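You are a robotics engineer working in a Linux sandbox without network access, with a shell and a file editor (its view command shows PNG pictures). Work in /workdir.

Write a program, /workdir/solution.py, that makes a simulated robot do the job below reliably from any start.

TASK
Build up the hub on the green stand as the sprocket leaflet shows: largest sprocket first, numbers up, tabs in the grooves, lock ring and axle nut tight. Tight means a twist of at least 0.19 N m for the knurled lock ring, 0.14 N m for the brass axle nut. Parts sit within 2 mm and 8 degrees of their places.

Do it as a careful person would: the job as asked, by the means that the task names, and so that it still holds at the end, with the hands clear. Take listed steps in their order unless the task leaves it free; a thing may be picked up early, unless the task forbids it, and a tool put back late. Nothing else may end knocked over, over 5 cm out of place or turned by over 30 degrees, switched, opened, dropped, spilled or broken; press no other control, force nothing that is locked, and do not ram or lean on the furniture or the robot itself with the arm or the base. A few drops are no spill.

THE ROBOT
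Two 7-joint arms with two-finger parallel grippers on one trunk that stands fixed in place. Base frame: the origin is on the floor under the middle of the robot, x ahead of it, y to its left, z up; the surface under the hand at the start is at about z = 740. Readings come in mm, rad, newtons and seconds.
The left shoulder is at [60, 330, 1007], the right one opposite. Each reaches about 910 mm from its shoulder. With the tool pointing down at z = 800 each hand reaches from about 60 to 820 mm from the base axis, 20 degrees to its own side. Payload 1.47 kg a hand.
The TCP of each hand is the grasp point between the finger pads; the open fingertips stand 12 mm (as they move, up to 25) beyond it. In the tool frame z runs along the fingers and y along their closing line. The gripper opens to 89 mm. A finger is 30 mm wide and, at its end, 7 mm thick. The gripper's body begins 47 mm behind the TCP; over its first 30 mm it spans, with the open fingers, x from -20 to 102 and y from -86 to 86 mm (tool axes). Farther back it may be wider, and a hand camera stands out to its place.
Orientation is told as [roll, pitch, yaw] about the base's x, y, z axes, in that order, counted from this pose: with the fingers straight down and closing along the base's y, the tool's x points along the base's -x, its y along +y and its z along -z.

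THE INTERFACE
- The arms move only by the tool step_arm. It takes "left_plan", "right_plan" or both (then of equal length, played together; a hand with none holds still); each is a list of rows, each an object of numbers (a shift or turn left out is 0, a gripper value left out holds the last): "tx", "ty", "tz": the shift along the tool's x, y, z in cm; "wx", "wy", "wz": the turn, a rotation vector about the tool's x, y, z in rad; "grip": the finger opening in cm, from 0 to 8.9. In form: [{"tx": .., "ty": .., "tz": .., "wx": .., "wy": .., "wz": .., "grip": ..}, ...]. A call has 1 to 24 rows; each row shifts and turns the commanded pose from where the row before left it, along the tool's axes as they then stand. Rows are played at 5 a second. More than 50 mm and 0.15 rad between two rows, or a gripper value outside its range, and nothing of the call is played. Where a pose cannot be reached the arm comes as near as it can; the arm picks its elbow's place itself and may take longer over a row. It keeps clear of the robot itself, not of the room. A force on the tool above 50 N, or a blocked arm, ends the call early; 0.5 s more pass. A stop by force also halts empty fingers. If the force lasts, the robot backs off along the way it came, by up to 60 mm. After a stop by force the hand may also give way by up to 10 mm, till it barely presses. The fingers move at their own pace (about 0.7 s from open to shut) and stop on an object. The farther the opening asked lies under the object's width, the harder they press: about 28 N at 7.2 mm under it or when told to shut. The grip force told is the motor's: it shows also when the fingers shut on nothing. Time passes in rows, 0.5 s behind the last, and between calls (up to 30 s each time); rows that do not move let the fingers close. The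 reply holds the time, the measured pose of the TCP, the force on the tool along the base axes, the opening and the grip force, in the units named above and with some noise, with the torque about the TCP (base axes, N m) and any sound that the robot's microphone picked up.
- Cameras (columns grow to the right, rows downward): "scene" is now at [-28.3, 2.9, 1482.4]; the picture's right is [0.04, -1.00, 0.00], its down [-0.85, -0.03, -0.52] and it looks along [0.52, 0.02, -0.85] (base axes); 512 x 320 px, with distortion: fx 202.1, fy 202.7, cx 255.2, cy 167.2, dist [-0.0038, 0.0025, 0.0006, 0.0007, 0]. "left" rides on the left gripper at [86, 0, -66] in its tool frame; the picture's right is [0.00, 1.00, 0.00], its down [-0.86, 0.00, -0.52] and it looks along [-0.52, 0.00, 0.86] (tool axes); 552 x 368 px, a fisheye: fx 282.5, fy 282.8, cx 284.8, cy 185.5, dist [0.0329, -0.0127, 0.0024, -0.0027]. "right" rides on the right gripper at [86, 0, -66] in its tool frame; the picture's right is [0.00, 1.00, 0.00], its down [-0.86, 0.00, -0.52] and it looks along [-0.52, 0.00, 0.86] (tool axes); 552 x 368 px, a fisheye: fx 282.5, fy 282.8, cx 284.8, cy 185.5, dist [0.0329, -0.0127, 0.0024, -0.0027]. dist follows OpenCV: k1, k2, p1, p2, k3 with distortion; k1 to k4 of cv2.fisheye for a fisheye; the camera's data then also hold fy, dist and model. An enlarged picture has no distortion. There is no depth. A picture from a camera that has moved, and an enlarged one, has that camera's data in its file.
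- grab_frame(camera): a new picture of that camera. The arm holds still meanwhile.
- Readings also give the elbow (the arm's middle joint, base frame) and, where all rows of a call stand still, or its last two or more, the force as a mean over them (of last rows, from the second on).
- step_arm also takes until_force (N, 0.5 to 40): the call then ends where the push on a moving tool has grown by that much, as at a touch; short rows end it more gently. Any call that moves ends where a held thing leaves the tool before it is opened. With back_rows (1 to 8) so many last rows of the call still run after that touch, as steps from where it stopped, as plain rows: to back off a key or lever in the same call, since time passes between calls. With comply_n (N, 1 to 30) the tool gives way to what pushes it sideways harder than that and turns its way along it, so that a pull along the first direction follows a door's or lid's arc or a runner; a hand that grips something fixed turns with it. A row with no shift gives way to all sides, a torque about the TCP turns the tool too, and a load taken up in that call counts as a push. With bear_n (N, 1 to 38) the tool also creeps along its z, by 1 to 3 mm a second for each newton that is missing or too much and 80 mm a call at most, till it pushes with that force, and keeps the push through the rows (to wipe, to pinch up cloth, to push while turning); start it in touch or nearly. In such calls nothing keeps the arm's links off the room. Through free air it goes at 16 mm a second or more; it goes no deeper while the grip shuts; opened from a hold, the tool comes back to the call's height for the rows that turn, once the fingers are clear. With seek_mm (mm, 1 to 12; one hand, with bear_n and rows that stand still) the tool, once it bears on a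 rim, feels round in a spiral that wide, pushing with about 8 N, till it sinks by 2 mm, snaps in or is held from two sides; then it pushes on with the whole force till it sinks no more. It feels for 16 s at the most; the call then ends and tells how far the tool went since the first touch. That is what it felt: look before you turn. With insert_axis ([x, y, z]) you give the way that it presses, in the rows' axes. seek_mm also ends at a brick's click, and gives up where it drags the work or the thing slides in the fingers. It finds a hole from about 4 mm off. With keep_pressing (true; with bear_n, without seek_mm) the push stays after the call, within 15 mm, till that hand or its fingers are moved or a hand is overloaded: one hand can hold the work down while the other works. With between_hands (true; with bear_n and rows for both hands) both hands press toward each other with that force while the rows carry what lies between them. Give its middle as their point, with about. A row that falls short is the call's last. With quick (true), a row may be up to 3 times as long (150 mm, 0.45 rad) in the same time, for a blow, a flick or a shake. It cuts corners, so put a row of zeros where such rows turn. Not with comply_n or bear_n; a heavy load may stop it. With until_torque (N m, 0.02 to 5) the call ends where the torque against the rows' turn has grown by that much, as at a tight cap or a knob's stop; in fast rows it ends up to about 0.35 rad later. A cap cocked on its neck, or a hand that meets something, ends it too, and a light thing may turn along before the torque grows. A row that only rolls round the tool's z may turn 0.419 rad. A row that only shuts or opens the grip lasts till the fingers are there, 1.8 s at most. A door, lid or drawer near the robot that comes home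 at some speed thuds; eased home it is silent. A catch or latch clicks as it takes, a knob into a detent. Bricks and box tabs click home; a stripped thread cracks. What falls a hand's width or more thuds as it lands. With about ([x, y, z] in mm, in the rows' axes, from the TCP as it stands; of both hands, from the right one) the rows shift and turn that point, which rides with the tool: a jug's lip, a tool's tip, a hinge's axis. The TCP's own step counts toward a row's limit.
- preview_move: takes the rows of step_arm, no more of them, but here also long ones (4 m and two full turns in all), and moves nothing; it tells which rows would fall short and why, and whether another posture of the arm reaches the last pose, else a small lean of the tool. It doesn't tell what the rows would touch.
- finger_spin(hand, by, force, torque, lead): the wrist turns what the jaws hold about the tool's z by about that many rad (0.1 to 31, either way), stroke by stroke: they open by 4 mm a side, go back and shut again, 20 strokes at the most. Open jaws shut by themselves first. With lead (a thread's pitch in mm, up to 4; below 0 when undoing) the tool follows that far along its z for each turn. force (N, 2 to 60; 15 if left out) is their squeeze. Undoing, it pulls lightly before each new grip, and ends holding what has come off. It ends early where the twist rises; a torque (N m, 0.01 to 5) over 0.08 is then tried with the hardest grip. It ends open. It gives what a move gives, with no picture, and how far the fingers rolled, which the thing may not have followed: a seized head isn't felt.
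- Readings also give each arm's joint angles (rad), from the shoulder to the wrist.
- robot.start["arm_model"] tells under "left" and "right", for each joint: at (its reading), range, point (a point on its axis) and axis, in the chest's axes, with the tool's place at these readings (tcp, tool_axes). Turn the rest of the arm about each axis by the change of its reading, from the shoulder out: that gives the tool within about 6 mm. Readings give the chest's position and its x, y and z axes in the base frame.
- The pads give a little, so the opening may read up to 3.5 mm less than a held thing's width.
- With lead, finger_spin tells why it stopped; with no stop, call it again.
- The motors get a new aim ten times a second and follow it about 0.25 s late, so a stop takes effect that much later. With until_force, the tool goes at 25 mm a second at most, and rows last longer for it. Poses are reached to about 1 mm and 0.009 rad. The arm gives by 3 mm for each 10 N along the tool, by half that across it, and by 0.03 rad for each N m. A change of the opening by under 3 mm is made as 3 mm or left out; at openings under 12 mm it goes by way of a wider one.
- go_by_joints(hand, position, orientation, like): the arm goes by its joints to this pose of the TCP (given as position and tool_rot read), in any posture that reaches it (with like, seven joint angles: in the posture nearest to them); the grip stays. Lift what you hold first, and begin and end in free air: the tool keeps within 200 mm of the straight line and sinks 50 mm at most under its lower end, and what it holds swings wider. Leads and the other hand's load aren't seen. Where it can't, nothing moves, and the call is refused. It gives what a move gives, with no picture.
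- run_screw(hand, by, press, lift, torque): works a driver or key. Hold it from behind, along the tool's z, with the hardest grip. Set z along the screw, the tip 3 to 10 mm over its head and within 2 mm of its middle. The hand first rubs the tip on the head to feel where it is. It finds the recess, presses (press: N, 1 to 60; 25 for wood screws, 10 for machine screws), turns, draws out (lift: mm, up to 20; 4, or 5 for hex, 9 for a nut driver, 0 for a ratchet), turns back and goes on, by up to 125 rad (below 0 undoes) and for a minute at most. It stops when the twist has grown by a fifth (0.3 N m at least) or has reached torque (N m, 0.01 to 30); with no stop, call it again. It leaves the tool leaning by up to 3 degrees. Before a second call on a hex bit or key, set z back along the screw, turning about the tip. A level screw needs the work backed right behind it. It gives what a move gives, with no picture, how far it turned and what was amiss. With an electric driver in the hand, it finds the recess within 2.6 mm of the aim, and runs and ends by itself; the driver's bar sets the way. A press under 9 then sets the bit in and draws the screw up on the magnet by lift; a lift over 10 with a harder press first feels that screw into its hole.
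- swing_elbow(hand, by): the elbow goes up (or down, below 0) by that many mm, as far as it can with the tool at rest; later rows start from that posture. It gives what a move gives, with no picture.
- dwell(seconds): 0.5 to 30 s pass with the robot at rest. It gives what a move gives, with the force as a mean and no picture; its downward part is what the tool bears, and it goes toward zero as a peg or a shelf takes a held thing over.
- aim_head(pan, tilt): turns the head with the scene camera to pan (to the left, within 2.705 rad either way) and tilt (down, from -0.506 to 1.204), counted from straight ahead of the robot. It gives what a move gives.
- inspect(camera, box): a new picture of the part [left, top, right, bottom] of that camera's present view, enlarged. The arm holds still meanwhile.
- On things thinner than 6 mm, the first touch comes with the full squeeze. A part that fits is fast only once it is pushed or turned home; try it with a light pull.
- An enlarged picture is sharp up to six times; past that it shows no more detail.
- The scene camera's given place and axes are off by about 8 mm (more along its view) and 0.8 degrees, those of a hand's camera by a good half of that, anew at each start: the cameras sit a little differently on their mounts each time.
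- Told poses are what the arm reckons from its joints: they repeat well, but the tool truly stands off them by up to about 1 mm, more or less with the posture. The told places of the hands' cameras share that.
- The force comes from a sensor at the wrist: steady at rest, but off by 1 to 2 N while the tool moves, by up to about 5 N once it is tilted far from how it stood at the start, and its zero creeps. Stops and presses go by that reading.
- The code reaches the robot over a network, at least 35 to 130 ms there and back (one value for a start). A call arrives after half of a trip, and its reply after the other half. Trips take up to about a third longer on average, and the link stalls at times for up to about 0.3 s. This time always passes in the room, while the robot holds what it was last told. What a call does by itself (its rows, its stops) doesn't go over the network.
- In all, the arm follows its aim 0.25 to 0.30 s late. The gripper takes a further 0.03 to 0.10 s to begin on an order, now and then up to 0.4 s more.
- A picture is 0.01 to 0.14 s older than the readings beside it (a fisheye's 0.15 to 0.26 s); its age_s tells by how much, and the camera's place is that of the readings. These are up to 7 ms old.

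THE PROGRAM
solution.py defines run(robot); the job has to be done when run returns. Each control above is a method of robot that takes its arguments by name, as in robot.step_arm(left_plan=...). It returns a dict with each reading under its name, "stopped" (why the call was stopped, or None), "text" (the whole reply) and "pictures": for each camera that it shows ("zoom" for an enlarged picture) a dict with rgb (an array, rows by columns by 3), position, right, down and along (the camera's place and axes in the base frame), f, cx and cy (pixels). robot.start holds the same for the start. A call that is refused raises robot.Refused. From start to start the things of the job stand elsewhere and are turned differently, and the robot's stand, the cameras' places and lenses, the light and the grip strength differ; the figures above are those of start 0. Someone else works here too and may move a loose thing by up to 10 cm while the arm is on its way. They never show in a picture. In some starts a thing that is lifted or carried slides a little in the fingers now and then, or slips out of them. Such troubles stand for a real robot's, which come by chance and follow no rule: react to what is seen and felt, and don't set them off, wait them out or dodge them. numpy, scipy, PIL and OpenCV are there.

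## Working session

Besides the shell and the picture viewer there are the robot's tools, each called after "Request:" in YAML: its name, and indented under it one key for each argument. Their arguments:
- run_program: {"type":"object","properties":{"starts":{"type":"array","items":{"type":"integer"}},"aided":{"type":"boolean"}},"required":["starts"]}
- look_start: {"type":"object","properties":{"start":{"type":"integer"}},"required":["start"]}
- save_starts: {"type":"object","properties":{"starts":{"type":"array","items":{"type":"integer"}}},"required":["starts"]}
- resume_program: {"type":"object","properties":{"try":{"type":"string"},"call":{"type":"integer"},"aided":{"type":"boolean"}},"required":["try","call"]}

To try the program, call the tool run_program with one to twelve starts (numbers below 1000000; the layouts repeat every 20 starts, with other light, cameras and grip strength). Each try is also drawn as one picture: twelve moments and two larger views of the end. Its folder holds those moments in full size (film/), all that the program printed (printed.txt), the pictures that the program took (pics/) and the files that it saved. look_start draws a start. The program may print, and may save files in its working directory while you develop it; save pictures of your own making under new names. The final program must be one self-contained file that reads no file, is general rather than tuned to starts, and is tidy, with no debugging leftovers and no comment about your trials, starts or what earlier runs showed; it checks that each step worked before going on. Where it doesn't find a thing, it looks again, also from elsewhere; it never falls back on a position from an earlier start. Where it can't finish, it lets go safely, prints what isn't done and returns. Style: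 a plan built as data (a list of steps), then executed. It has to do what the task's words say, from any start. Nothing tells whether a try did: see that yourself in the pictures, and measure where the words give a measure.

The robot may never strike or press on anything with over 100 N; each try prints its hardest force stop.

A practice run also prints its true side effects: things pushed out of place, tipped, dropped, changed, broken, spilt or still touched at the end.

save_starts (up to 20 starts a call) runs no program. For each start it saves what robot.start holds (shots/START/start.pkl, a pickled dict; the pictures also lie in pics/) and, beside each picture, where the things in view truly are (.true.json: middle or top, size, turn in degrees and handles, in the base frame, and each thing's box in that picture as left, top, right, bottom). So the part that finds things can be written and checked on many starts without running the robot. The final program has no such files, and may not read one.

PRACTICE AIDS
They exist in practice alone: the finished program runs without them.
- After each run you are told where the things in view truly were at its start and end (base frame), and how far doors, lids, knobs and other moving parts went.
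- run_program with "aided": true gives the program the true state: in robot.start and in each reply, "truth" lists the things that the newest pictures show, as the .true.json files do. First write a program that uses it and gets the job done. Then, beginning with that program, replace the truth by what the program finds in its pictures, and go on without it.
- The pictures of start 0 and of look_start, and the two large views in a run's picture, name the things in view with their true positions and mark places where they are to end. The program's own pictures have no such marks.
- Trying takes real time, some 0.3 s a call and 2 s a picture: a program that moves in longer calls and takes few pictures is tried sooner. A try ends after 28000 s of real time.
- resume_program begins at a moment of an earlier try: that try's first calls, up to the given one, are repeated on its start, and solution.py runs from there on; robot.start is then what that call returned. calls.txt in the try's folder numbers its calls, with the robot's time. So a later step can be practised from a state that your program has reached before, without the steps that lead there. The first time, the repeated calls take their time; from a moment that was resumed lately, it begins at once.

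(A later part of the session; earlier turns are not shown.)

```bash
cd /workdir; for s in 3 4; do echo "== $s"; grep '^   \*' runs/057_start$s/log.txt | grep -E '=====|LAY|TROUBLE|GIVING|closed|grasp|held|seat|hook' | cut -c1-150; done
```

```text
== 3
   * ===== 0 12-tooth sprocket
   * grasp right -1.4 [ 0.    0.   17.94] 37.76 
   * closed -0.02 0.74 [-0.8 -0.2 -0.1] 27.7
   * closed 0.08 -7.26 [ 1.3  3.7 -0.1] 0.1
   * TROUBLE in harness the fingers did not close on the 12-tooth sprocket as they should
   * held [ 0.6   0.79 -0.23] [-1.08  0.6  -0.58] 0.91
   * seat 12-tooth sprocket [-0.06  0.59  0.17] 0.21 -119.87 0.85
   * ===== 1 13-tooth sprocket
   * grasp right -1.4 [ 0.    0.   15.95] 18.26 
   * closed 0.06 0.41 [-3.2 -0.4  0.2] 27.7
   * closed -0.24 0.41 [0.1 1.3 1.1] 27.1
   * LAY 13-tooth sprocket [ 107.66    1.28 -123.3 ] REV
   * grasp right -2.55 [-14.36  -0.    17.5 ] 10.56 REVERSED
   * closed 1.07 -7.49 [0.7 1.  4. ] 0.9
   * TROUBLE the fingers did not close on the 13-tooth sprocket as they should
   * grasp right -1.94 [-14.36   0.    17.5 ] 10.01 REVERSED
   * closed 0.8 -8.19 [-1.  -0.7  1.7] 1.0
   * TROUBLE the fingers did not close on the 13-tooth sprocket as they should
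   * TROUBLE the right arm did not get there: it fell short
   * grasp right -1.69 [-9.7  -0.   21.37] 5.58 REVERSED
   * closed 0.83 -3.59 [1.2 0.4 3.5] 17.2
   * closed 0.1 0.41 [ 2.2  1.9 -0.3] 27.5
   * held [0.66 0.49 0.09] [-0.41  0.6  -0.05] 0.87
   * seat 13-tooth sprocket [-0.07 -0.38  0.28] 0.06 120.24 0.83
   * ===== 2 15-tooth sprocket
   * grasp right -1.4 [ 0.    0.   14.28] 11.4 
   * closed 0.68 0.71 [-2.7 -0.5  0.8] 27.1
   * LAY 15-tooth sprocket [  -8.02  111.91 -123.3 ] 
   * grasp left 1.23 [-14.36  -0.    15.83] 12.33 
   * TROUBLE the fingers do not get down to the 15-tooth sprocket
   * grasp left 2.28 [-14.36  -0.    15.83] 3.83 
   * closed 1.16 -4.89 [-1.9  0.9 13.7] 14.5
   * TROUBLE the 15-tooth sprocket slipped out
   * grasp left 2.15 [-14.36  -0.    15.83] 3.72 
   * closed 0.39 -11.79 [-1.3 -0.7  8.6] 2.2
   * TROUBLE the fingers did not close on the 15-tooth sprocket as they should
   * grasp left 3.06 [-14.36  -0.    15.83] 1.79 
   * closed 0.91 0.11 [-1.1  0.   5. ] 27.6
   * held [ 0.4   2.08 -0.1 ] [-0.13  0.1  -0.29] 0.88
   * seat 15-tooth sprocket [ 0.08 -0.16  0.23] 0.14 -119.71 0.8
   * ===== 3 17-tooth sprocket
   * grasp left 1.41 [ 0.    0.   12.24] 22.03 
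   * closed -0.42 0.4 [-0.7  0.2  0.2] 27.3
   * LAY 17-tooth sprocket [ -13.68  241.41 -123.3 ] 
   * grasp left 1.51 [-14.36  -0.    13.79] 14.05 
   * closed 1.33 0.4 [-1.3  0.4  3.8] 27.4
   * held [ 0.26  0.41 -0.74] [-0.05  0.02 -0.09] 0.88
   * TROUBLE the part slipped out of the left hand
   * seat 17-tooth sprocket [ 1.65  0.85 10.2 ] 15.68 121.74 0.28
   * seat 17-tooth sprocket [1.87 2.3  5.76] 12.67 122.67 0.29
   * GIVING UP the 17-tooth sprocket is nowhere to be seen within reach
== 4
   * ===== 0 spoke guard
   * grasp left 1.57 [-10.05   0.    16.7 ] 35.76 
   * closed 0.16 0.4 [ 0.  -0.3  0. ] 27.9
   * NOLAY
   * held [-0.41 -0.17  0.05] [-0.16  0.14 -0.13] 0.84
   * seat spoke guard [ 0.48 -0.28 -0.14] 0.26 -0.38 0.89
   * ===== 1 28-tooth sprocket
   * grasp left 1.05 [-10.05  -0.    18.06] 38.67 
   * closed -0.05 -0.6 [ 0.2 -0.7 -0.1] 27.5
   * LAY 28-tooth sprocket [ 123.88  -71.71 -123.3 ] 
   * grasp right -1.85 [-12.59  -0.    19.67] 7.26 
   * closed 1.65 -7.8 [-1.1 -1.1  5.3] 0.9
   * TROUBLE the fingers did not close on the 28-tooth sprocket as they should
   * grasp right -2.91 [-12.59  -0.    19.67] 9.25 
   * closed 1.81 -7.8 [-1.5  0.5  5. ] 0.6
   * TROUBLE the fingers did not close on the 28-tooth sprocket as they should
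   * grasp right -1.85 [-9.7   0.   22.94] 5.44 
   * closed 3.03 -9.8 [0.4 0.  1.6] 0.9
   * TROUBLE the fingers did not close on the 28-tooth sprocket as they should
   * grasp right -1.89 [-9.7   0.   22.94] 5.6 
   * closed 2.69 -2.2 [ 0.5 -0.5  3.2] 21.5
   * TROUBLE the 28-tooth sprocket slipped out
   * grasp right -2.97 [-12.59  -0.    19.67] 9.55 
   * closed 1.78 -7.8 [-0.4 -1.1  4.9] 0.0
   * TROUBLE the fingers did not close on the 28-tooth sprocket as they should
   * grasp right -2.96 [-12.59  -0.    19.67] 10.43 
   * closed 0.85 -8.6 [-0.4  0.5  1.2] 0.0
   * TROUBLE the fingers did not close on the 28-tooth sprocket as they should
   * grasp right -1.91 [-12.59  -0.    19.67] 4.55 
   * closed 1.68 -8.6 [ 0.3 -0.4  4.1] 0.7
   * TROUBLE the fingers did not close on the 28-tooth sprocket as they should
   * grasp left 1.23 [-12.59  -0.    19.67] 3.19 
   * closed 1.85 -8.2 [0.3 0.7 4.3] 0.7
   * TROUBLE the fingers did not close on the 28-tooth sprocket as they should
   * grasp left 1.23 [-12.59  -0.    19.67] 2.94 
   * closed 1.7 -8.6 [1.4 0.  1.5] 0.0
   * TROUBLE the fingers did not close on the 28-tooth sprocket as they should
   * TROUBLE the left arm did not get there: it fell short
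   * grasp right -2.93 [-12.59  -0.    19.67] 9.87 
   * closed 1.84 -8.2 [0.  0.6 2.3] 0.1
   * TROUBLE the fingers did not close on the 28-tooth sprocket as they should
   * TROUBLE the right arm did not get there: it fell short
   * grasp right -2.91 [-12.59  -0.    19.67] 9.47 
   * closed 0.82 -0.6 [-1.6 -1.1  5.7] 27.0
   * TROUBLE the 28-tooth sprocket slipped out
   * grasp left 1.29 [-12.59  -0.    19.67] 2.46 
   * closed 1.61 -8.2 [-0.5  1.9  6.3] 1.0
   * TROUBLE the fingers did not close on the 28-tooth sprocket as they should
   * grasp left 1.3 [-12.59  -0.    19.67] 1.38 
   * closed 1.96 -8.2 [0.5 1.1 4. ] 0.2
   * TROUBLE the fingers did not close on the 28-tooth sprocket as they should
   * grasp right -2.88 [-12.59  -0.    19.67] 8.54 
   * closed 1.62 -8.2 [-1.2 -0.7  5. ] 0.1
   * TROUBLE the fingers did not close on the 28-tooth sprocket as they should
   * grasp left 1.32 [-12.59  -0.    19.67] 0.7 
   * closed 2.05 -7.8 [ 1.8 -0.1  1. ] 0.1
   * TROUBLE the fingers did not close on the 28-tooth sprocket as they should
   * grasp right -3.91 [-12.59   0.    19.67] 1.65 
   * closed 1.6 -7.8 [-0.8 -0.8  4.9] 0.0
   * TROUBLE the fingers did not close on the 28-tooth sprocket as they should
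   * grasp right -3.98 [-12.59   0.    19.67] -2.55 
   * closed 1.83 -7.4 [-1.   1.   4.6] 0.6
   * TROUBLE the fingers did not close on the 28-tooth sprocket as they should
   * grasp right -2.97 [-12.59  -0.    19.67] 4.17 
   * closed 1.28 -8.6 [0.1 1.1 2.1] 0.1
   * TROUBLE the fingers did not close on the 28-tooth sprocket as they should
   * grasp right -4.01 [-12.59   0.    19.67] -3.81 
   * closed 1.71 -7.8 [-2.   0.3  4.7] 1.1
   * TROUBLE the fingers did not close on the 28-tooth sprocket as they should
   * grasp right -3.0 [-12.59  -0.    19.67] 2.75 
   * closed 1.98 -8.2 [-1.1 -0.1  5.1] 0.1
   * TROUBLE the fingers did not close on the 28-tooth sprocket as they should
   * grasp right -2.99 [-12.59  -0.    19.67] 2.22 
   * closed 1.86 -8.6 [0.1 0.9 1.8] 0.0
   * TROUBLE the fingers did not close on the 28-tooth sprocket as they should
   * grasp right -4.02 [-12.59   0.    19.67] -6.43 
   * closed 1.97 -7.8 [-2.5  0.5  5.8] 1.4
   * TROUBLE the fingers did not close on the 28-tooth sprocket as they should
   * grasp right -3.02 [-12.59  -0.    19.67] 0.31 
   * closed 1.8 -8.2 [-0.4 -0.1  4.5] 1.6
   * TROUBLE the fingers did not close on the 28-tooth sprocket as they should
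   * grasp right -3.01 [-12.59  -0.    19.67] -0.02 
   * closed 1.74 -8.2 [-0.8  0.6  4.4] 0.2
   * TROUBLE the fingers did not close on the 28-tooth sprocket as they should
   * grasp right -2.99 [-12.59  -0.    19.67] -1.3 
   * closed 1.69 -8.2 [0.4 1.  4.8] 0.1
   * TROUBLE the fingers did not close on the 28-tooth sprocket as they should
   * grasp right -2.98 [-12.59  -0.    19.67] -1.89 
   * closed 1.9 -1.4 [-2.7 -0.6  6.3] 24.9
   * TROUBLE the 28-tooth sprocket slipped out
   * grasp right -2.98 [-12.59  -0.    19.67] -1.83 
   * closed 1.88 -8.6 [-0.3  0.9  4.2] 0.5
   * TROUBLE the fingers did not close on the 28-tooth sprocket as they should
   * grasp right -2.96 [-12.59  -0.    19.67] -2.52 
   * closed 1.75 -2.2 [-2.6 -0.2  5.6] 24.4
   * TROUBLE the 28-tooth sprocket slipped out
   * grasp right -2.95 [-12.59  -0.    19.67] -2.9 
   * closed 1.72 -8.2 [-1.5  0.5  4.1] 0.0
   * TROUBLE the fingers did not close on the 28-tooth sprocket as they should
   * grasp right -2.93 [-12.59  -0.    19.67] -4.22 
   * closed 1.79 -8.2 [-0.1  0.5  0.6] 0.0
   * TROUBLE the fingers did not close on the 28-tooth sprocket as they should
   * GIVING UP the 28-tooth sprocket did not get home
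```

```bash
cd /workdir && for s in 7 11; do echo "== $s"; grep '^   \*' runs/057_start$s/log.txt | grep -E '=====|LAY|TROUBLE|GIVING' | cut -c1-110; done
```

```text
== 7
   * ===== 0 12-tooth sprocket
   * LAY 12-tooth sprocket [  90.23    8.42 -123.3 ] 
   * TROUBLE the 12-tooth sprocket slipped out
   * ===== 1 13-tooth sprocket
   * LAY 13-tooth sprocket [  90.37  -64.84 -123.3 ] 
   * TROUBLE the fingers did not close on the 13-tooth sprocket as they should
   * TROUBLE the 13-tooth sprocket slipped out
   * ===== 2 15-tooth sprocket
   * LAY 15-tooth sprocket [  96.56   -0.78 -123.3 ] 
   * TROUBLE the fingers did not close on the 15-tooth sprocket as they should
   * TROUBLE the fingers did not close on the 15-tooth sprocket as they should
   * TROUBLE the 15-tooth sprocket slipped out
   * ===== 3 17-tooth sprocket
   * LAY 17-tooth sprocket [ -57.41 -108.13 -123.3 ] 
   * TROUBLE the 17-tooth sprocket slipped out
   * TROUBLE the fingers did not close on the 17-tooth sprocket as they should
   * TROUBLE the 17-tooth sprocket slipped out
   * ===== 4 19-tooth sprocket
   * LAY 19-tooth sprocket [ 108.56  -90.33 -123.3 ] REV
   * TROUBLE the part slipped out of the right hand
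   * ===== 5 21-tooth sprocket
   * LAY 21-tooth sprocket [ 113.94   25.   -123.3 ] 
   * TROUBLE the part slipped out of the right hand
== 11
   * ===== 0 12-tooth sprocket
   * LAY 12-tooth sprocket [ -54.92 -179.84 -123.3 ] REV
   * ===== 1 13-tooth sprocket
   * LAY 13-tooth sprocket [  -2.59  237.01 -123.3 ] 
   * TROUBLE the fingers did not close on the 13-tooth sprocket as they should
   * ===== 2 15-tooth sprocket
   * LAY 15-tooth sprocket [ -30.05  -97.64 -123.3 ] REV
   * ===== 3 17-tooth sprocket
   * LAY 17-tooth sprocket [ -49.44 -107.18 -123.3 ] 
   * ===== 4 19-tooth sprocket
   * LAY 19-tooth sprocket [ 100.1   -62.29 -123.3 ] REV
   * ===== 5 21-tooth sprocket
   * LAY 21-tooth sprocket [ 121.44  -52.17 -123.3 ] 
   * TROUBLE in harness there is no free place for the 21-tooth sprocket
```

```bash
cd /workdir && grep -n "===== 3" runs/057_start3/log.txt; awk '/===== 3/{f=1} f' runs/057_start3/log.txt | sed -n '28,110p' | cut -c1-200; ls runs/057_start3 | tail -60 | tr '\n' ' '; cat src/f_find.py
```

```text
277:   * ===== 3 17-tooth sprocket
#316 t=686.3 step l n=3  p[470.6, 190.0, 769.8] r[-0.002, 0.159, 1.504] F[-1.3, 0.4, 3.8] T[-0.01, -0.04, 0.04] w=72.9 gf=27.4 q7=-1.019  
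   * closed 1.33 0.4 [-1.3  0.4  3.8] 27.4
#317 t=688.0 step l n=5 {'until_force': 12} p[470.2, 190.2, 777.4] r[-0.002, 0.163, 1.504] F[-0.9, -0.1, -0.4] T[0.0, -0.14, 0.03] w=72.9 gf=27.1 q7=-1.038  
#318 t=689.5 step l n=4  p[469.8, 189.8, 832.1] r[0.0, 0.161, 1.505] F[-0.6, 0.4, -0.7] T[-0.08, -0.09, 0.02] w=72.9 gf=27.7 q7=-1.145  
#320 t=693.4 step l n=15  p[490.3, -10.1, 942.7] r[-0.005, 0.16, 1.396] F[-0.7, 0.2, -0.2] T[-0.05, -0.11, 0.03] w=72.9 gf=26.9 q7=-0.88  
   * held [ 0.26  0.41 -0.74] [-0.05  0.02 -0.09] 0.88
   * hub [ 0.24  0.36 -0.13] 0.76
#323 t=695.8 step l n=10  p[484.4, -51.0, 921.2] r[-0.005, 0.159, 1.396] F[-0.8, 0.1, 0.2] T[-0.02, -0.13, 0.03] w=64.7 gf=0.0 q7=-0.778 STOP 8 (left): the held thing left the tool; the commanded pose
   * TROUBLE the part slipped out of the left hand
#324 t=697.0 step l n=3  p[484.6, -50.6, 921.3] r[-0.005, 0.159, 1.396] F[-0.8, 0.1, 0.2] T[-0.04, -0.12, 0.02] w=72.9 gf=0.0 q7=-0.778  
#325 t=699.3 step l n=8 {'until_force': 12} p[484.0, -51.5, 958.6] r[-0.005, 0.159, 1.396] F[-1.0, 0.1, 0.0] T[-0.03, -0.15, 0.02] w=72.9 gf=0.2 q7=-0.799  
   * seat 17-tooth sprocket [ 1.65  0.85 10.2 ] 15.68 121.74 0.28
#328 t=706.2 step l n=6  p[485.0, -39.4, 949.5] r[0.002, -0.002, 1.571] F[-0.7, 0.2, 0.0] T[-0.05, -0.12, 0.01] w=88.8 gf=0.1 q7=-0.574  
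   * seat 17-tooth sprocket [1.87 2.3  5.76] 12.67 122.67 0.29
#331 t=715.0 step l n=17  p[279.8, 480.0, 1019.7] r[0.0, 0.002, 1.571] F[-0.7, 0.1, 0.1] T[-0.02, -0.1, 0.01] w=88.8 gf=0.1 q7=-2.19  
#333 t=718.9 step r n=14  p[485.4, -106.2, 959.0] r[0.002, 0.248, -1.571] F[-0.5, 0.0, 0.0] T[0.0, -0.08, -0.02] w=88.8 gf=0.1 q7=-1.342  
#336 t=723.9 step r n=7  p[610.3, -106.8, 959.4] r[0.002, 0.248, -1.571] F[-0.5, 0.3, 0.0] T[-0.05, -0.07, -0.01] w=88.8 gf=0.0 q7=-1.239  
#339 t=740.6 step r n=16  p[279.7, -480.3, 1019.9] r[0.002, -0.003, -1.569] F[-0.8, 0.3, 0.1] T[-0.04, -0.11, 0.01] w=88.8 gf=0.0 q7=-2.138  
#341 t=744.0 step l n=13  p[484.9, 152.2, 960.0] r[-0.001, 0.25, 1.571] F[-0.4, 0.1, 0.1] T[-0.03, -0.06, 0.03] w=88.8 gf=0.1 q7=-1.475  
#344 t=763.0 step l n=13  p[279.6, 479.7, 1019.3] r[-0.002, 0.0, 1.569] F[-0.7, 0.0, -0.1] T[0.0, -0.11, 0.01] w=88.8 gf=0.1 q7=-2.194  
#346 t=766.5 step r n=13  p[359.8, -106.7, 959.6] r[0.003, 0.246, -1.573] F[-0.5, 0.0, -0.3] T[0.02, -0.06, -0.02] w=88.8 gf=0.2 q7=-1.477  
#349 t=782.7 step r n=8  p[485.7, -232.2, 959.4] r[0.0, 0.251, -1.571] F[-0.3, 0.4, -0.3] T[-0.05, -0.03, -0.01] w=88.8 gf=0.0 q7=-1.667  
   * round 17-tooth sprocket 0.33[ 358. -123.  763.] 0.31[585. 120. 763.] 0.31[ 363. -261.  751.] 0.31[ 360. -192.  751.] 0.30[346. 187. 751.]
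#352 t=799.9 step r n=12  p[358.8, -110.8, 844.5] r[0.0, 0.162, -1.622] F[-0.3, 0.3, -0.6] T[-0.04, -0.03, -0.01] w=88.8 gf=0.1 q7=-1.375  
   * look 17-tooth sprocket [ 357.92 -121.37  763.07] -1.66 0.71 0.31
#355 t=805.8 step r n=8  p[357.5, -189.5, 959.7] r[0.002, 0.253, -1.571] F[-0.1, 0.1, -0.1] T[-0.01, -0.01, -0.01] w=88.8 gf=0.1 q7=-1.658  
   * round 17-tooth sprocket 0.32[ 365. -190.  763.] 0.31[ 368. -258.  763.] 0.30[ 358. -121.  763.] 0.24[ 487. -189.  763.] 0.31[585. 120. 763.]
#358 t=826.4 step r n=8  p[365.2, -178.2, 844.8] r[0.0, 0.155, -1.557] F[-0.3, -0.3, -0.3] T[0.06, -0.04, 0.0] w=88.8 gf=0.0 q7=-1.606  
   * look 17-tooth sprocket [ 365.35 -189.66  762.71] 2.81 0.7 0.3
#361 t=835.0 step r n=12  p[368.1, -245.8, 844.0] r[0.002, 0.161, -1.621] F[-0.4, -0.3, -0.3] T[0.05, -0.06, 0.0] w=88.8 gf=0.1 q7=-1.724  
   * look 17-tooth sprocket [ 368.07 -257.58  762.64] -1.68 0.71 0.32
#364 t=842.7 step r n=14  p[487.6, -176.9, 844.1] r[-0.005, 0.159, -1.688] F[-0.2, -0.5, -0.4] T[0.09, -0.03, 0.0] w=88.8 gf=0.0 q7=-1.251  
   * look 17-tooth sprocket [ 482.51 -203.86  740.12] -1.75 0.48 0.28
#367 t=852.1 step r n=15  p[280.3, -480.1, 1019.9] r[0.002, -0.002, -1.567] F[-0.4, -0.3, -0.7] T[0.05, -0.05, 0.0] w=88.8 gf=0.1 q7=-2.194  
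#369 t=856.9 step l n=19  p[582.6, 108.2, 844.3] r[-0.001, 0.155, 1.398] F[-0.8, -0.1, 0.1] T[0.0, -0.12, 0.02] w=88.8 gf=0.1 q7=-1.267  
   * look 17-tooth sprocket [572.77 121.68 763.24] 0.0 0.01 0.35
#372 t=865.5 step l n=17  p[280.5, 480.2, 1019.6] r[0.0, 0.002, 1.569] F[-0.8, 0.0, -0.2] T[0.0, -0.13, 0.01] w=88.8 gf=0.0 q7=-2.208  
#380 t=873.1 step l n=4  p[280.6, 480.2, 1019.6] r[0.0, 0.002, 1.569] F[-0.8, 0.0, -0.3] T[-0.02, -0.12, 0.0] w=88.8 gf=0.0 q7=-2.206  
#382 t=877.0 step r n=15  p[590.4, -115.2, 959.4] r[-0.002, 0.253, -1.571] F[-0.3, -0.3, -0.5] T[0.07, -0.03, -0.01] w=88.8 gf=0.0 q7=-1.243  
   * hub [485.18 -39.29 874.72] 0.0 head error [10.06 -0.34 -0.  ] [(array([485.18, -39.29, 874.72]), 0.001), (array([485.02, -40.36, 874.85]), 0.002)]
   * sleeve 0.75[112. -51.] 0.42[114. -52.] 0.23[ 48. -47.]
   * 19-tooth sprocket 0.74[ 104. -174.] 0.23[-120. -223.]
   * 21-tooth sprocket 0.72[-78. 309.] 0.28[ 108. -174.]
   * lock ring 0.70[ -24. -346.] 0.26[-126.   -2.] 0.25[  -1. -154.] 0.25[ -18. -250.]
   * axle nut 0.61[-109. -361.] 0.49[-58. 100.] 0.29[112. -51.]
   * spacer ring 0.80[-137.  224.] 0.81[-130.  153.] 0.80[-131.   80.] 0.88[-129.  -86.] 0.89[-121. -154.] 0.86[-118. -223.] 0.88[-105. -292.] 0.23[ -18. -250.]
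   * 24-tooth sprocket 0.59[  94. -306.] 0.23[-78. 309.]
   * spoke guard 0.53[ 83. 316.] 0.25[ 89. 164.]
   * 28-tooth sprocket 0.46[ 89. 163.] 0.25[  94. -306.] 0.22[-78. 309.]
   * 17-tooth sprocket 0.24[-130.  -84.] 0.23[-107. -293.] 0.23[-119. -224.] 0.23[-121. -154.]
#385 t=882.8 step r n=15  p[376.6, -320.1, 843.2] r[-0.003, 0.162, -1.442] F[-0.6, -0.2, -0.4] T[0.04, -0.08, -0.01] w=88.8 gf=0.2 q7=-2.056  
   * look 17-tooth sprocket [ 380.87 -325.82  762.6 ] 0.95 0.64 0.3
#388 t=889.5 step r n=12  p[485.4, -106.3, 960.4] r[0.002, 0.252, -1.571] F[-0.4, 0.2, -0.4] T[0.0, -0.05, -0.01] w=88.8 gf=0.1 q7=-1.353  
#391 t=896.2 step r n=14  p[280.6, -480.4, 1019.7] r[-0.003, 0.002, -1.569] F[-0.7, -0.2, -0.6] T[0.04, -0.11, 0.01] w=88.8 gf=0.1 q7=-2.204  
#393 t=898.4 step l n=7  p[334.5, 427.4, 959.0] r[0.002, 0.251, 1.569] F[-0.4, -0.1, 0.1] T[0.01, -0.07, 0.02] w=88.8 gf=0.1 q7=-2.185  
#396 t=917.5 step l n=9  p[544.7, 428.1, 960.1] r[0.0, 0.251, 1.569] F[-0.5, 0.2, -0.1] T[-0.05, -0.08, 0.03] w=88.8 gf=0.1 q7=-1.965  
#399 t=935.2 step l n=11  p[335.2, 227.3, 959.5] r[0.002, 0.252, 1.567] F[-0.8, -0.4, -0.2] T[0.04, -0.11, 0.04] w=88.8 gf=0.1 q7=-1.737  
#402 t=954.2 step l n=9  p[545.1, 228.1, 959.9] r[0.0, 0.251, 1.574] F[-0.8, -0.2, -0.1] T[0.01, -0.12, 0.04] w=88.8 gf=0.1 q7=-1.574  
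#405 t=974.2 step l n=13  p[279.6, 479.7, 1020.1] r[0.0, -0.001, 1.573] F[-0.8, 0.0, -0.3] T[-0.02, -0.13, 0.0] w=88.8 gf=0.1 q7=-2.178  
#407 t=977.6 step r n=13  p[334.6, -106.9, 959.9] r[-0.002, 0.251, -1.569] F[-0.6, -0.1, -0.9] T[0.06, -0.09, -0.02] w=88.8 gf=0.1 q7=-1.555  
#410 t=990.4 step r n=9  p[335.4, -307.3, 959.7] r[0.002, 0.25, -1.569] F[-0.3, 0.1, -0.5] T[0.01, -0.04, -0.01] w=88.8 gf=0.1 q7=-1.993  
#413 t=1005.0 step r n=9  p[545.9, -306.5, 960.0] r[0.002, 0.25, -1.569] F[-0.4, -0.1, -0.5] T[0.05, -0.06, -0.02] w=88.8 gf=0.1 q7=-1.73  
#416 t=1021.0 step r n=11  p[335.9, -506.7, 959.8] r[0.0, 0.25, -1.569] F[-0.4, -0.1, -0.6] T[0.05, -0.04, -0.02] w=88.8 gf=0.0 q7=-2.382  
#419 t=1034.0 step r n=9  p[546.3, -506.7, 959.6] r[0.002, 0.25, -1.569] F[-0.4, 0.0, -0.5] T[0.03, -0.05, -0.02] w=88.8 gf=0.1 q7=-2.061  
#422 t=1049.8 step r n=14  p[610.1, -106.3, 959.5] r[0.002, 0.25, -1.569] F[0.0, -0.1, -0.5] T[0.05, 0.02, 0.0] w=88.8 gf=0.1 q7=-1.239  
#425 t=1064.6 step r n=16  p[279.3, -480.3, 1020.5] r[-0.002, 0.0, -1.569] F[0.0, -0.4, -0.6] T[0.06, 0.01, 0.0] w=88.8 gf=0.2 q7=-2.161  
#427 t=1068.0 step l n=13  p[484.7, 152.1, 960.2] r[0.0, 0.25, 1.571] F[-0.4, 0.1, -0.3] T[-0.04, -0.06, 0.03] w=88.8 gf=0.0 q7=-1.475  
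#430 t=1080.8 step l n=13  p[279.7, 480.3, 1020.2] r[0.0, -0.001, 1.569] F[-0.5, 0.0, 0.0] T[-0.02, -0.09, 0.0] w=88.8 gf=0.0 q7=-2.187  
#432 t=1084.3 step r n=13  p[360.5, -107.1, 959.9] r[-0.004, 0.25, -1.572] F[0.0, -0.4, -0.5] T[0.08, 0.0, -0.01] w=88.8 gf=0.0 q7=-1.485  
#435 t=1099.4 step r n=8  p[485.2, -231.9, 959.5] r[0.001, 0.25, -1.569] F[0.1, -0.5, -0.5] T[0.1, 0.02, 0.0] w=88.8 gf=0.2 q7=-1.676  
   * round 17-tooth sprocket 0.34[576. 117. 742.] 0.32[ 357. -126.  751.] 0.32[ 579. -349.  742.] 0.32[ 381. -331.  751.] 0.31[ 368. -259.  763.]
#438 t=1112.0 step r n=12  p[280.1, -480.0, 1020.7] r[0.0, 0.002, -1.569] F[-0.1, -0.6, -0.8] T[0.1, -0.02, 0.0] w=88.8 gf=0.1 q7=-2.238  
#440 t=1116.8 step l n=20  p[574.2, 105.7, 823.7] r[0.002, 0.157, 1.4] F[-0.3, 0.2, 0.3] T[-0.04, -0.06, 0.02] w=88.8 gf=0.1 q7=-1.272  
   * look 17-tooth sprocket [572.69 121.66 763.18] 0.0 0.0 0.33
#443 t=1124.8 step l n=17  p[279.7, 480.3, 1019.6] r[0.004, 0.0, 1.565] F[-0.5, 0.3, 0.3] T[-0.06, -0.07, 0.0] w=88.8 gf=0.1 q7=-2.199  
#445 t=1129.1 step r n=17  p[577.4, -337.3, 823.7] r[0.002, 0.162, -1.4] F[-0.2, -0.2, -0.7] T[0.05, -0.03, -0.01] w=88.8 gf=0.2 q7=-1.806  
   * look 17-tooth sprocket [ 575.46 -339.77  763.4 ] -0.0 0.0 0.41
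#448 t=1136.2 step r n=14  p[279.9, -479.6, 1020.5] r[-0.002, -0.002, -1.573] F[-0.4, -0.6, -0.7] T[0.11, -0.06, 0.01] w=88.8 gf=0.1 q7=-2.238  
#450 t=1140.8 step l n=19  p[360.5, 28.7, 844.6] r[-0.005, 0.161, 1.641] F[-0.5, 0.1, 0.4] T[-0.02, -0.08, 0.02] w=88.8 gf=0.1 q7=-1.253  
   * look 17-tooth sprocket [357.76  39.28 760.45] -1.58 0.41 0.23
#453 t=1149.3 step l n=12  p[355.7, 102.4, 844.3] r[-0.002, 0.161, 1.4] F[-0.6, 0.2, -0.2] T[-0.05, -0.1, 0.03] w=88.8 gf=0.1 q7=-1.634  
   * look 17-tooth sprocket [357.   109.67 760.3 ] -1.94 0.46 0.24
#456 t=1157.0 step l n=17  p[569.2, 254.2, 832.5] r[0.0, 0.162, 1.578] F[-0.6, 0.3, -0.1] T[-0.06, -0.1, 0.02] w=88.8 gf=0.1 q7=-1.351  
v182.pkl v193.pkl v194.pkl v205.pkl v210.pkl v214.pkl v229.pkl v233.pkl v241.pkl v245.pkl v255.pkl v259.pkl v268.pkl v272.pkl v280.pkl v281.pkl v288.pkl v291.pkl v295.pkl v309.pkl v313.pkl v321.pkl v322.pkl v326.pkl v329.pkl v334.pkl v337.pkl v342.pkl v347.pkl v350.pkl v353.pkl v356.pkl v359.pkl v362.pkl v365.pkl v370.pkl v383.pkl v386.pkl v389.pkl v394.pkl v397.pkl v400.pkl v403.pkl v408.pkl v411.pkl v414.pkl v417.pkl v420.pkl v423.pkl v428.pkl v433.pkl v436.pkl v441.pkl v446.pkl v451.pkl v454.pkl v457.pkl v460.pkl v463.pkl v466.pkl 

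# ---------------------------------------------------------------- finding the parts

@dataclass(eq=False)
class Sighting:
    kind: Kind
    pose: Pose
    score: float
    view: View = None   # the hand's close view, if the pose comes from one
    reversed: bool = False

    @property
    def shape(self):
        return posed(self.kind.shape, Pose(R=np.diag([1, -1, 1]))) if self.reversed else self.kind.shape

    def near(self, other, distance):
        return math.dist(self.pose.p[:2], other.pose.p[:2]) < distance


def find_stand(view):
    """The middle of the green stand's top, or None."""
    chart = Map([view], level([500, 0, 762]), (330, 520), 2.0)
    red, green, blue = np.log(cv2.GaussianBlur(chart.rgb, (0, 0), 1.0) + 12).transpose(2, 0, 1)
    mask = ((green - red > 0.15) & (green - blue > 0.08)).astype(np.uint8)
    mask = cv2.morphologyEx(mask, cv2.MORPH_CLOSE, np.ones((5, 5)))
    best, stand = 45.0, None
    for contour in cv2.findContours(mask, cv2.RETR_EXTERNAL, cv2.CHAIN_APPROX_NONE)[0]:
        centre, size, _ = cv2.minAreaRect(contour)
        miss = np.abs(np.multiply(size, chart.cell) - 113).sum()
        if miss < best:
            best, stand = miss, chart.pose(*centre).p
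    return stand


def find_hub(view, shape, guess, reach, rises):
    """The hub's pose within reach of the guess, and how well it fits."""
    fits = []
    for rise in rises:
        pose = guess + rise * UP
        for spread, count in ((reach, 6), (15, 6), (5, 60)):
            yaws = spins(count, -math.pi / 3, 2 * math.pi / 3)
            pose = search(view, shape, level(pose.p, guess.yaw), spread, yawed(yaws))
        fits.append(refine([(view, shape)], pose, [4, 4, 4 if len(rises) > 1 else 0, 0, 0, 0.05]))
    return best_of(fits)


def ring_mean(chart, image, inner, outer):
    n = int(outer / chart.cell) + 1
    radius = np.hypot(*np.meshgrid(*[np.arange(-n, n + 1) * chart.cell] * 2))
    ring = ((radius >= inner) & (radius <= outer)).astype(np.float32)
    return cv2.filter2D(image, -1, ring / ring.sum())


def tinge(chart, kind):
    """For each place in the map, how well its colour suits the part: from 0.4 to 1."""
    tone = np.log(chart.rgb + 12)
    if not kind.tint:
        return np.ones(tone.shape[:2])
    colour = ring_mean(chart, tone, *kind.face) - ring_mean(chart, tone, kind.face[1] + 5, kind.face[1] + 10)
    red, green, blue = colour.transpose(2, 0, 1)
    return 0.4 + 0.6 * kind.tint(red - green, red - blue)


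def stances(kind, tilt, count):
    """The ways in which the part may lean by this much, each in `count` turns that tell its outline apart."""
    middle = Pose([0, 0, -kind.height / 2])
    falls = spins(1 if tilt == 0 else 16 if tilt < 1 else 36)
    count *= 2 if kind is GUARD else 1
    turns = yawed(spins(count, period=2 * math.pi / kind.corners) if kind.corners else [0.0])
    return [middle * Pose(R=turn(tilt * math.cos(fall), tilt * math.sin(fall))) * middle.inv * spin
            for fall in falls for spin in turns]


def evidence(shape, eye):
    """A shape that shows only a few straight edges fits many things, so it counts for less."""
    return min(1.0, len(shape(eye)[0]) / 180) ** 0.5


def spot_parts(chart, kinds, lost=None):
    """Places in the map that may hold the parts; the lost one may also lean. Parts on top of each
    other are allowed for, but a small part counts less inside a clearly seen large one."""
    free, sightings = np.ones(chart.rgb.shape[:2], np.float32), []
    for kind in sorted(dict.fromkeys(kinds), key=lambda k: (-k.radius, k is LOCK_RING)):
        outline = kind.shape(1e4 * UP)
        shapes = [(stance.yaw, posed(lambda eye: outline, stance)) for stance in stances(kind, 0, 6)]
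        if kind is lost:
            shapes += [(stance.yaw, posed(kind.shape, stance))
                       for tilt in kind.tilts for stance in stances(kind, tilt, 6)]
        scores, yaws = np.zeros_like(free), np.zeros_like(free)
        for yaw, shape in shapes:
            match = chart.match(shape) * evidence(shape, chart.eye)
            yaws[match > scores], scores = yaw, np.maximum(scores, match)
        scores *= (0.6 + 0.4 * free) * tinge(chart, kind)
        for rank in range(kinds.count(kind) + 3):
            _, score, _, (column, row) = cv2.minMaxLoc(scores)
            cv2.circle(scores, (column, row), int(kind.radius / chart.cell), 0, -1)
            if score > 0.22:
                pose = level(chart.pose(column, row).p, chart.plane.yaw + yaws[row, column])
                sightings.append(Sighting(kind, pose, score))
            if score > 0.35 and rank < kinds.count(kind):
                cv2.circle(free, (column, row), int(kind.radius / chart.cell), 0, -1)
    return sightings


def along_sight(view, pose, rise):
    """The pose, moved along the line of sight till it is so much higher."""
    ray = pose.p - view.camera.p
    return pose + ray * rise / ray[2]


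def leeway(kind, shift, rise, tilt):
    return [shift, shift, rise, tilt, tilt, 0.05 * bool(kind.corners)]


def fit_part(view, kind, guess, spread, tilt=0.0, shape=None):
    """The pose of a part that lies near the guess and leans by about this much, and how well it fits."""
    shape, ways, fits = shape or kind.shape, stances(kind, tilt, 10), []
    for variants in [[way] for way in ways] if kind is SLEEVE else [ways]:
        pose = search(view, shape, guess, spread, variants)
        if kind.keyed:
            pose = search(view, shape, pose, 1.5, yawed(spins(kind.corners)))
        pose, support = refine([(view, shape)], pose, leeway(kind, 3, 2, 0.15 if tilt else 0.02))
        if tilt and support > 0.4:
            pose, support = refine([(view, shape)], pose, leeway(kind, 3, 2, 0.15))
        fits.append((pose, support * evidence(kind.shape, pose.inv(view.camera.p))))
    pose, support = best_of(fits)
    if kind is SPACER:      # a plain ring also fits the sprockets' bores
        chart = Map([view], pose, 32, 0.5)
        support *= min(1.0, 1.5 * tinge(chart, kind)[tuple(chart.half)])
    return pose, support


def ink(view, kind, pose):
    """How much dark print there is at the place of a sprocket's number, as a share of the metal's brightness."""
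    inner, outer = kind.face
    chart = Map([view], pose * Pose([-(inner + outer) / 2, 0, 0]), 6, 0.15)
    grey = cv2.GaussianBlur(chart.rgb.mean(2), (0, 0), 1.2)
    metal = cv2.morphologyEx(grey, cv2.MORPH_CLOSE, np.ones((15, 15)))
    middle, rows, columns = chart.half[0], *(int(share * (outer - inner) / chart.cell) for share in (0.7, 0.5))
    dark = (metal - grey) / (metal + 10)
    return dark[middle - rows:middle + rows + 1, middle - columns:middle + columns + 1].mean()


def shows_number(view, kind, guess):
    pose, _ = refine([(view, kind.shape)], search(view, kind.shape, guess, 4), leeway(kind, 2, 2, 0.02))
    return max(ink(view, kind, pose * spin) for spin in yawed(spins(3))) > 0.07


def upside_down(sighting):
    """The sighting of a sprocket that shows no number, with its outline fitted as a mirror image."""
    kind, view = sighting.kind, sighting.view
    back = Sighting(kind, sighting.pose, sighting.score, view, reversed=True)
    start = search(view, back.shape, back.pose, 1.5, yawed(spins(2 * kind.corners)))
    back.pose, _ = refine([(view, back.shape)], start, leeway(kind, 1, 1, 0.02))
    return back
```

```bash
cd /workdir && cat dev/venv.py; cat src/a_head.py | sed -n 1,101p; grep -n "SHOULDER, \|BODY_TOP\|THREAD_TOP =" src/b_shapes.py | head; python3 - <<'EOF'
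import pickle,cv2,numpy as np
ims=[]
for n in (326,329,334):
    d=pickle.load(open(f'/workdir/runs/057_start3/v{n}.pkl','rb')); im=cv2.imdecode(d['png'],1); ims.append(cv2.resize(im,(600,600))[:,:,::-1])
cv2.imwrite('/tmp/a.png',np.hstack(ims))
EOF
```

```text
import pickle,glob,sys,time,os
for _f in sorted(glob.glob('/workdir/src/[a-z]_*.py')): exec(open(_f).read())
np.set_printoptions(suppress=True, precision=2, linewidth=200)
def note(*a): print('   *', *[np.round(x, 2) if isinstance(x, (float, np.floating, np.ndarray)) else x for x in a])
def ld(s,n,run='019'): return pickle.load(open(f'/workdir/runs/{run}_start{s}/{n}.pkl','rb'))
def draw(view,shape,pose,col=(255,0,255),scale=1,im=None):
    if im is None: im=cv2.resize(view.rgb,None,fx=scale,fy=scale,interpolation=cv2.INTER_CUBIC).copy()
    P,T=shape(pose.inv(view.camera.p)); uv=view.pixels(pose(P)); uv=uv[view.shows(uv)]
    for u,v in (uv+.5)*scale-.5: im[int(round(v)),int(round(u))]=col; im[int(round(v))-1,int(round(u))]=col
    return im
def show(ims,cols,out='/tmp/a.png',size=None):
    if size: ims=[cv2.resize(i,(size,int(size*i.shape[0]/i.shape[1])),interpolation=cv2.INTER_AREA) for i in ims]
    h=max(i.shape[0] for i in ims); w=max(i.shape[1] for i in ims); W=np.zeros((h*((len(ims)+cols-1)//cols),w*cols,3),np.uint8)
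    for k,i in enumerate(ims): W[k//cols*h:k//cols*h+i.shape[0],k%cols*w:k%cols*w+i.shape[1]]=i
    cv2.imwrite(out,W[...,::-1])
STARTS=[0,1,4,5,6,8,10,12]
def mounts(): return {k:Pose(*v) for k,v in pickle.load(open('/tmp/mounts.pkl','rb')).items()}
def hv(s,n,run='019'):
    z=ld(s,n,run); return hand_view(z,Pose(*z['tcp']),MOUNTS[s,n.split('_')[0]],z['w']),z
def lv(path):
    z=pickle.load(open(path,'rb')); z['rgb']=cv2.imdecode(z['png'],1)
    if 'tool' in z:
        T=Pose(*z['tool']); v=hand_view(z,T,T.inv*Pose(*z['cam']),z['w']); v.tool=T
    else: v=View(z,Pose(*z['cam']))
    v.z=z; return v
class FakeRobot:
    Refused=KeyError
    def __init__(s,n=0): s.start=pickle.load(open(f'/workdir/shots/{n}/start.pkl','rb'))
import re
def tagged(run,pat,step=None):
    """(view, line) for the notes that match, within steps whose title matches"""
    n=0; on=step is None; out=[]
    for l in open(f'/workdir/runs/{run}/log.txt').read().split('\n'):
        m=re.match(r'# ?(\d+)',l)
        if m: n=int(m[1])
        if step and '=====' in l: on=bool(re.search(step,l))
        if on and re.search(r'\* '+pat,l):
            for k in (1,2):
                f=f'/workdir/runs/{run}/v{n+k+(pat.startswith("hub")):03d}.pkl'
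                if os.path.exists(f): out.append((lv(f),l)); break
    return out
def hubz(run):
    l=[l for l in open(f'/workdir/runs/{run}/log.txt') if 'head error' in l][0]
    return np.array([float(x) for x in re.findall(r'-?\d+\.?\d*',l)[:3]])
"""Builds up the hub: guard, sprockets and spacers, lock ring, sleeve and axle nut.

The plan is a list of steps (`build_plan`). For each one the robot finds the part by fitting its
outline to camera pictures, takes it, lines it up over the hub, feels it onto the shaft, screws it
tight where it has a thread, and looks whether it is home before it goes on.
Lengths are in mm and angles in rad.
"""
import math
from contextlib import suppress
from dataclasses import dataclass
from itertools import chain
from typing import Callable

import cv2
import numpy as np
from scipy.fft import fft2, ifft2, next_fast_len
from scipy.spatial.distance import cdist
from scipy.spatial.transform import Rotation

UP = np.array([0.0, 0.0, 1.0])


# ---------------------------------------------------------------- frames

def turn(x=0.0, y=0.0, z=0.0):
    """The rotation matrix of a rotation vector."""
    return Rotation.from_rotvec([x, y, z]).as_matrix()


def rotvec(matrix):
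    return Rotation.from_matrix(matrix).as_rotvec()


def wrap(angle, period=2 * math.pi):
    """The equivalent angle nearest to zero."""
    return (angle + period / 2) % period - period / 2


class Pose:
    """A rigid frame: origin p in mm and axes R."""

    def __init__(self, p=(0, 0, 0), R=np.eye(3)):
        self.p, self.R = np.array(p, float), np.array(R, float)

    def __call__(self, points):
        return np.asarray(points, float) @ self.R.T + self.p

    def __mul__(self, other):
        return Pose(self(other.p), self.R @ other.R)

    def __add__(self, shift):
        return Pose(self.p + shift, self.R)

    def at_height(self, z):
        return Pose([self.p[0], self.p[1], z], self.R)

    @property
    def inv(self):
        return Pose(-self.p @ self.R, self.R.T)

    @property
    def yaw(self):
        return math.atan2(self.R[1, 0] - self.R[0, 1], self.R[0, 0] + self.R[1, 1])

    @property
    def tilt(self):
        return math.acos(min(1.0, self.R[2, 2]))


def angle_between(one, other):
    return np.linalg.norm(rotvec(one.R.T @ other.R))


def level(p, yaw=0.0):
    return Pose(p, turn(z=yaw))


def spins(count, first=0.0, period=2 * math.pi):
    return [first + period * k / count for k in range(count)]


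def yawed(yaws):
    return [level([0, 0, 0], yaw) for yaw in yaws]


def mean_pose(poses):
    return Pose(np.mean([q.p for q in poses], 0), Rotation.from_matrix([q.R for q in poses]).mean().as_matrix())


TOOL_DOWN = np.diag([-1.0, 1.0, -1.0])
CAMERA_MOUNT = Pose([86, 0, -66], turn(y=-0.5435) @ turn(z=math.pi / 2))


def tool_axes(yaw, pitch=0.0):
    return turn(z=yaw) @ turn(y=pitch) @ TOOL_DOWN


def fingertip(opening):
    """How far the fingertips stand beyond the TCP: they swing on 55 mm links."""
    return math.sqrt(55 ** 2 - (opening / 2 - 9) ** 2) - 30.04

145:SHOULDER, BODY_TOP, THREAD_TOP, AXLE_TOP = -37.2, 0.8, 10.8, 36.6
```

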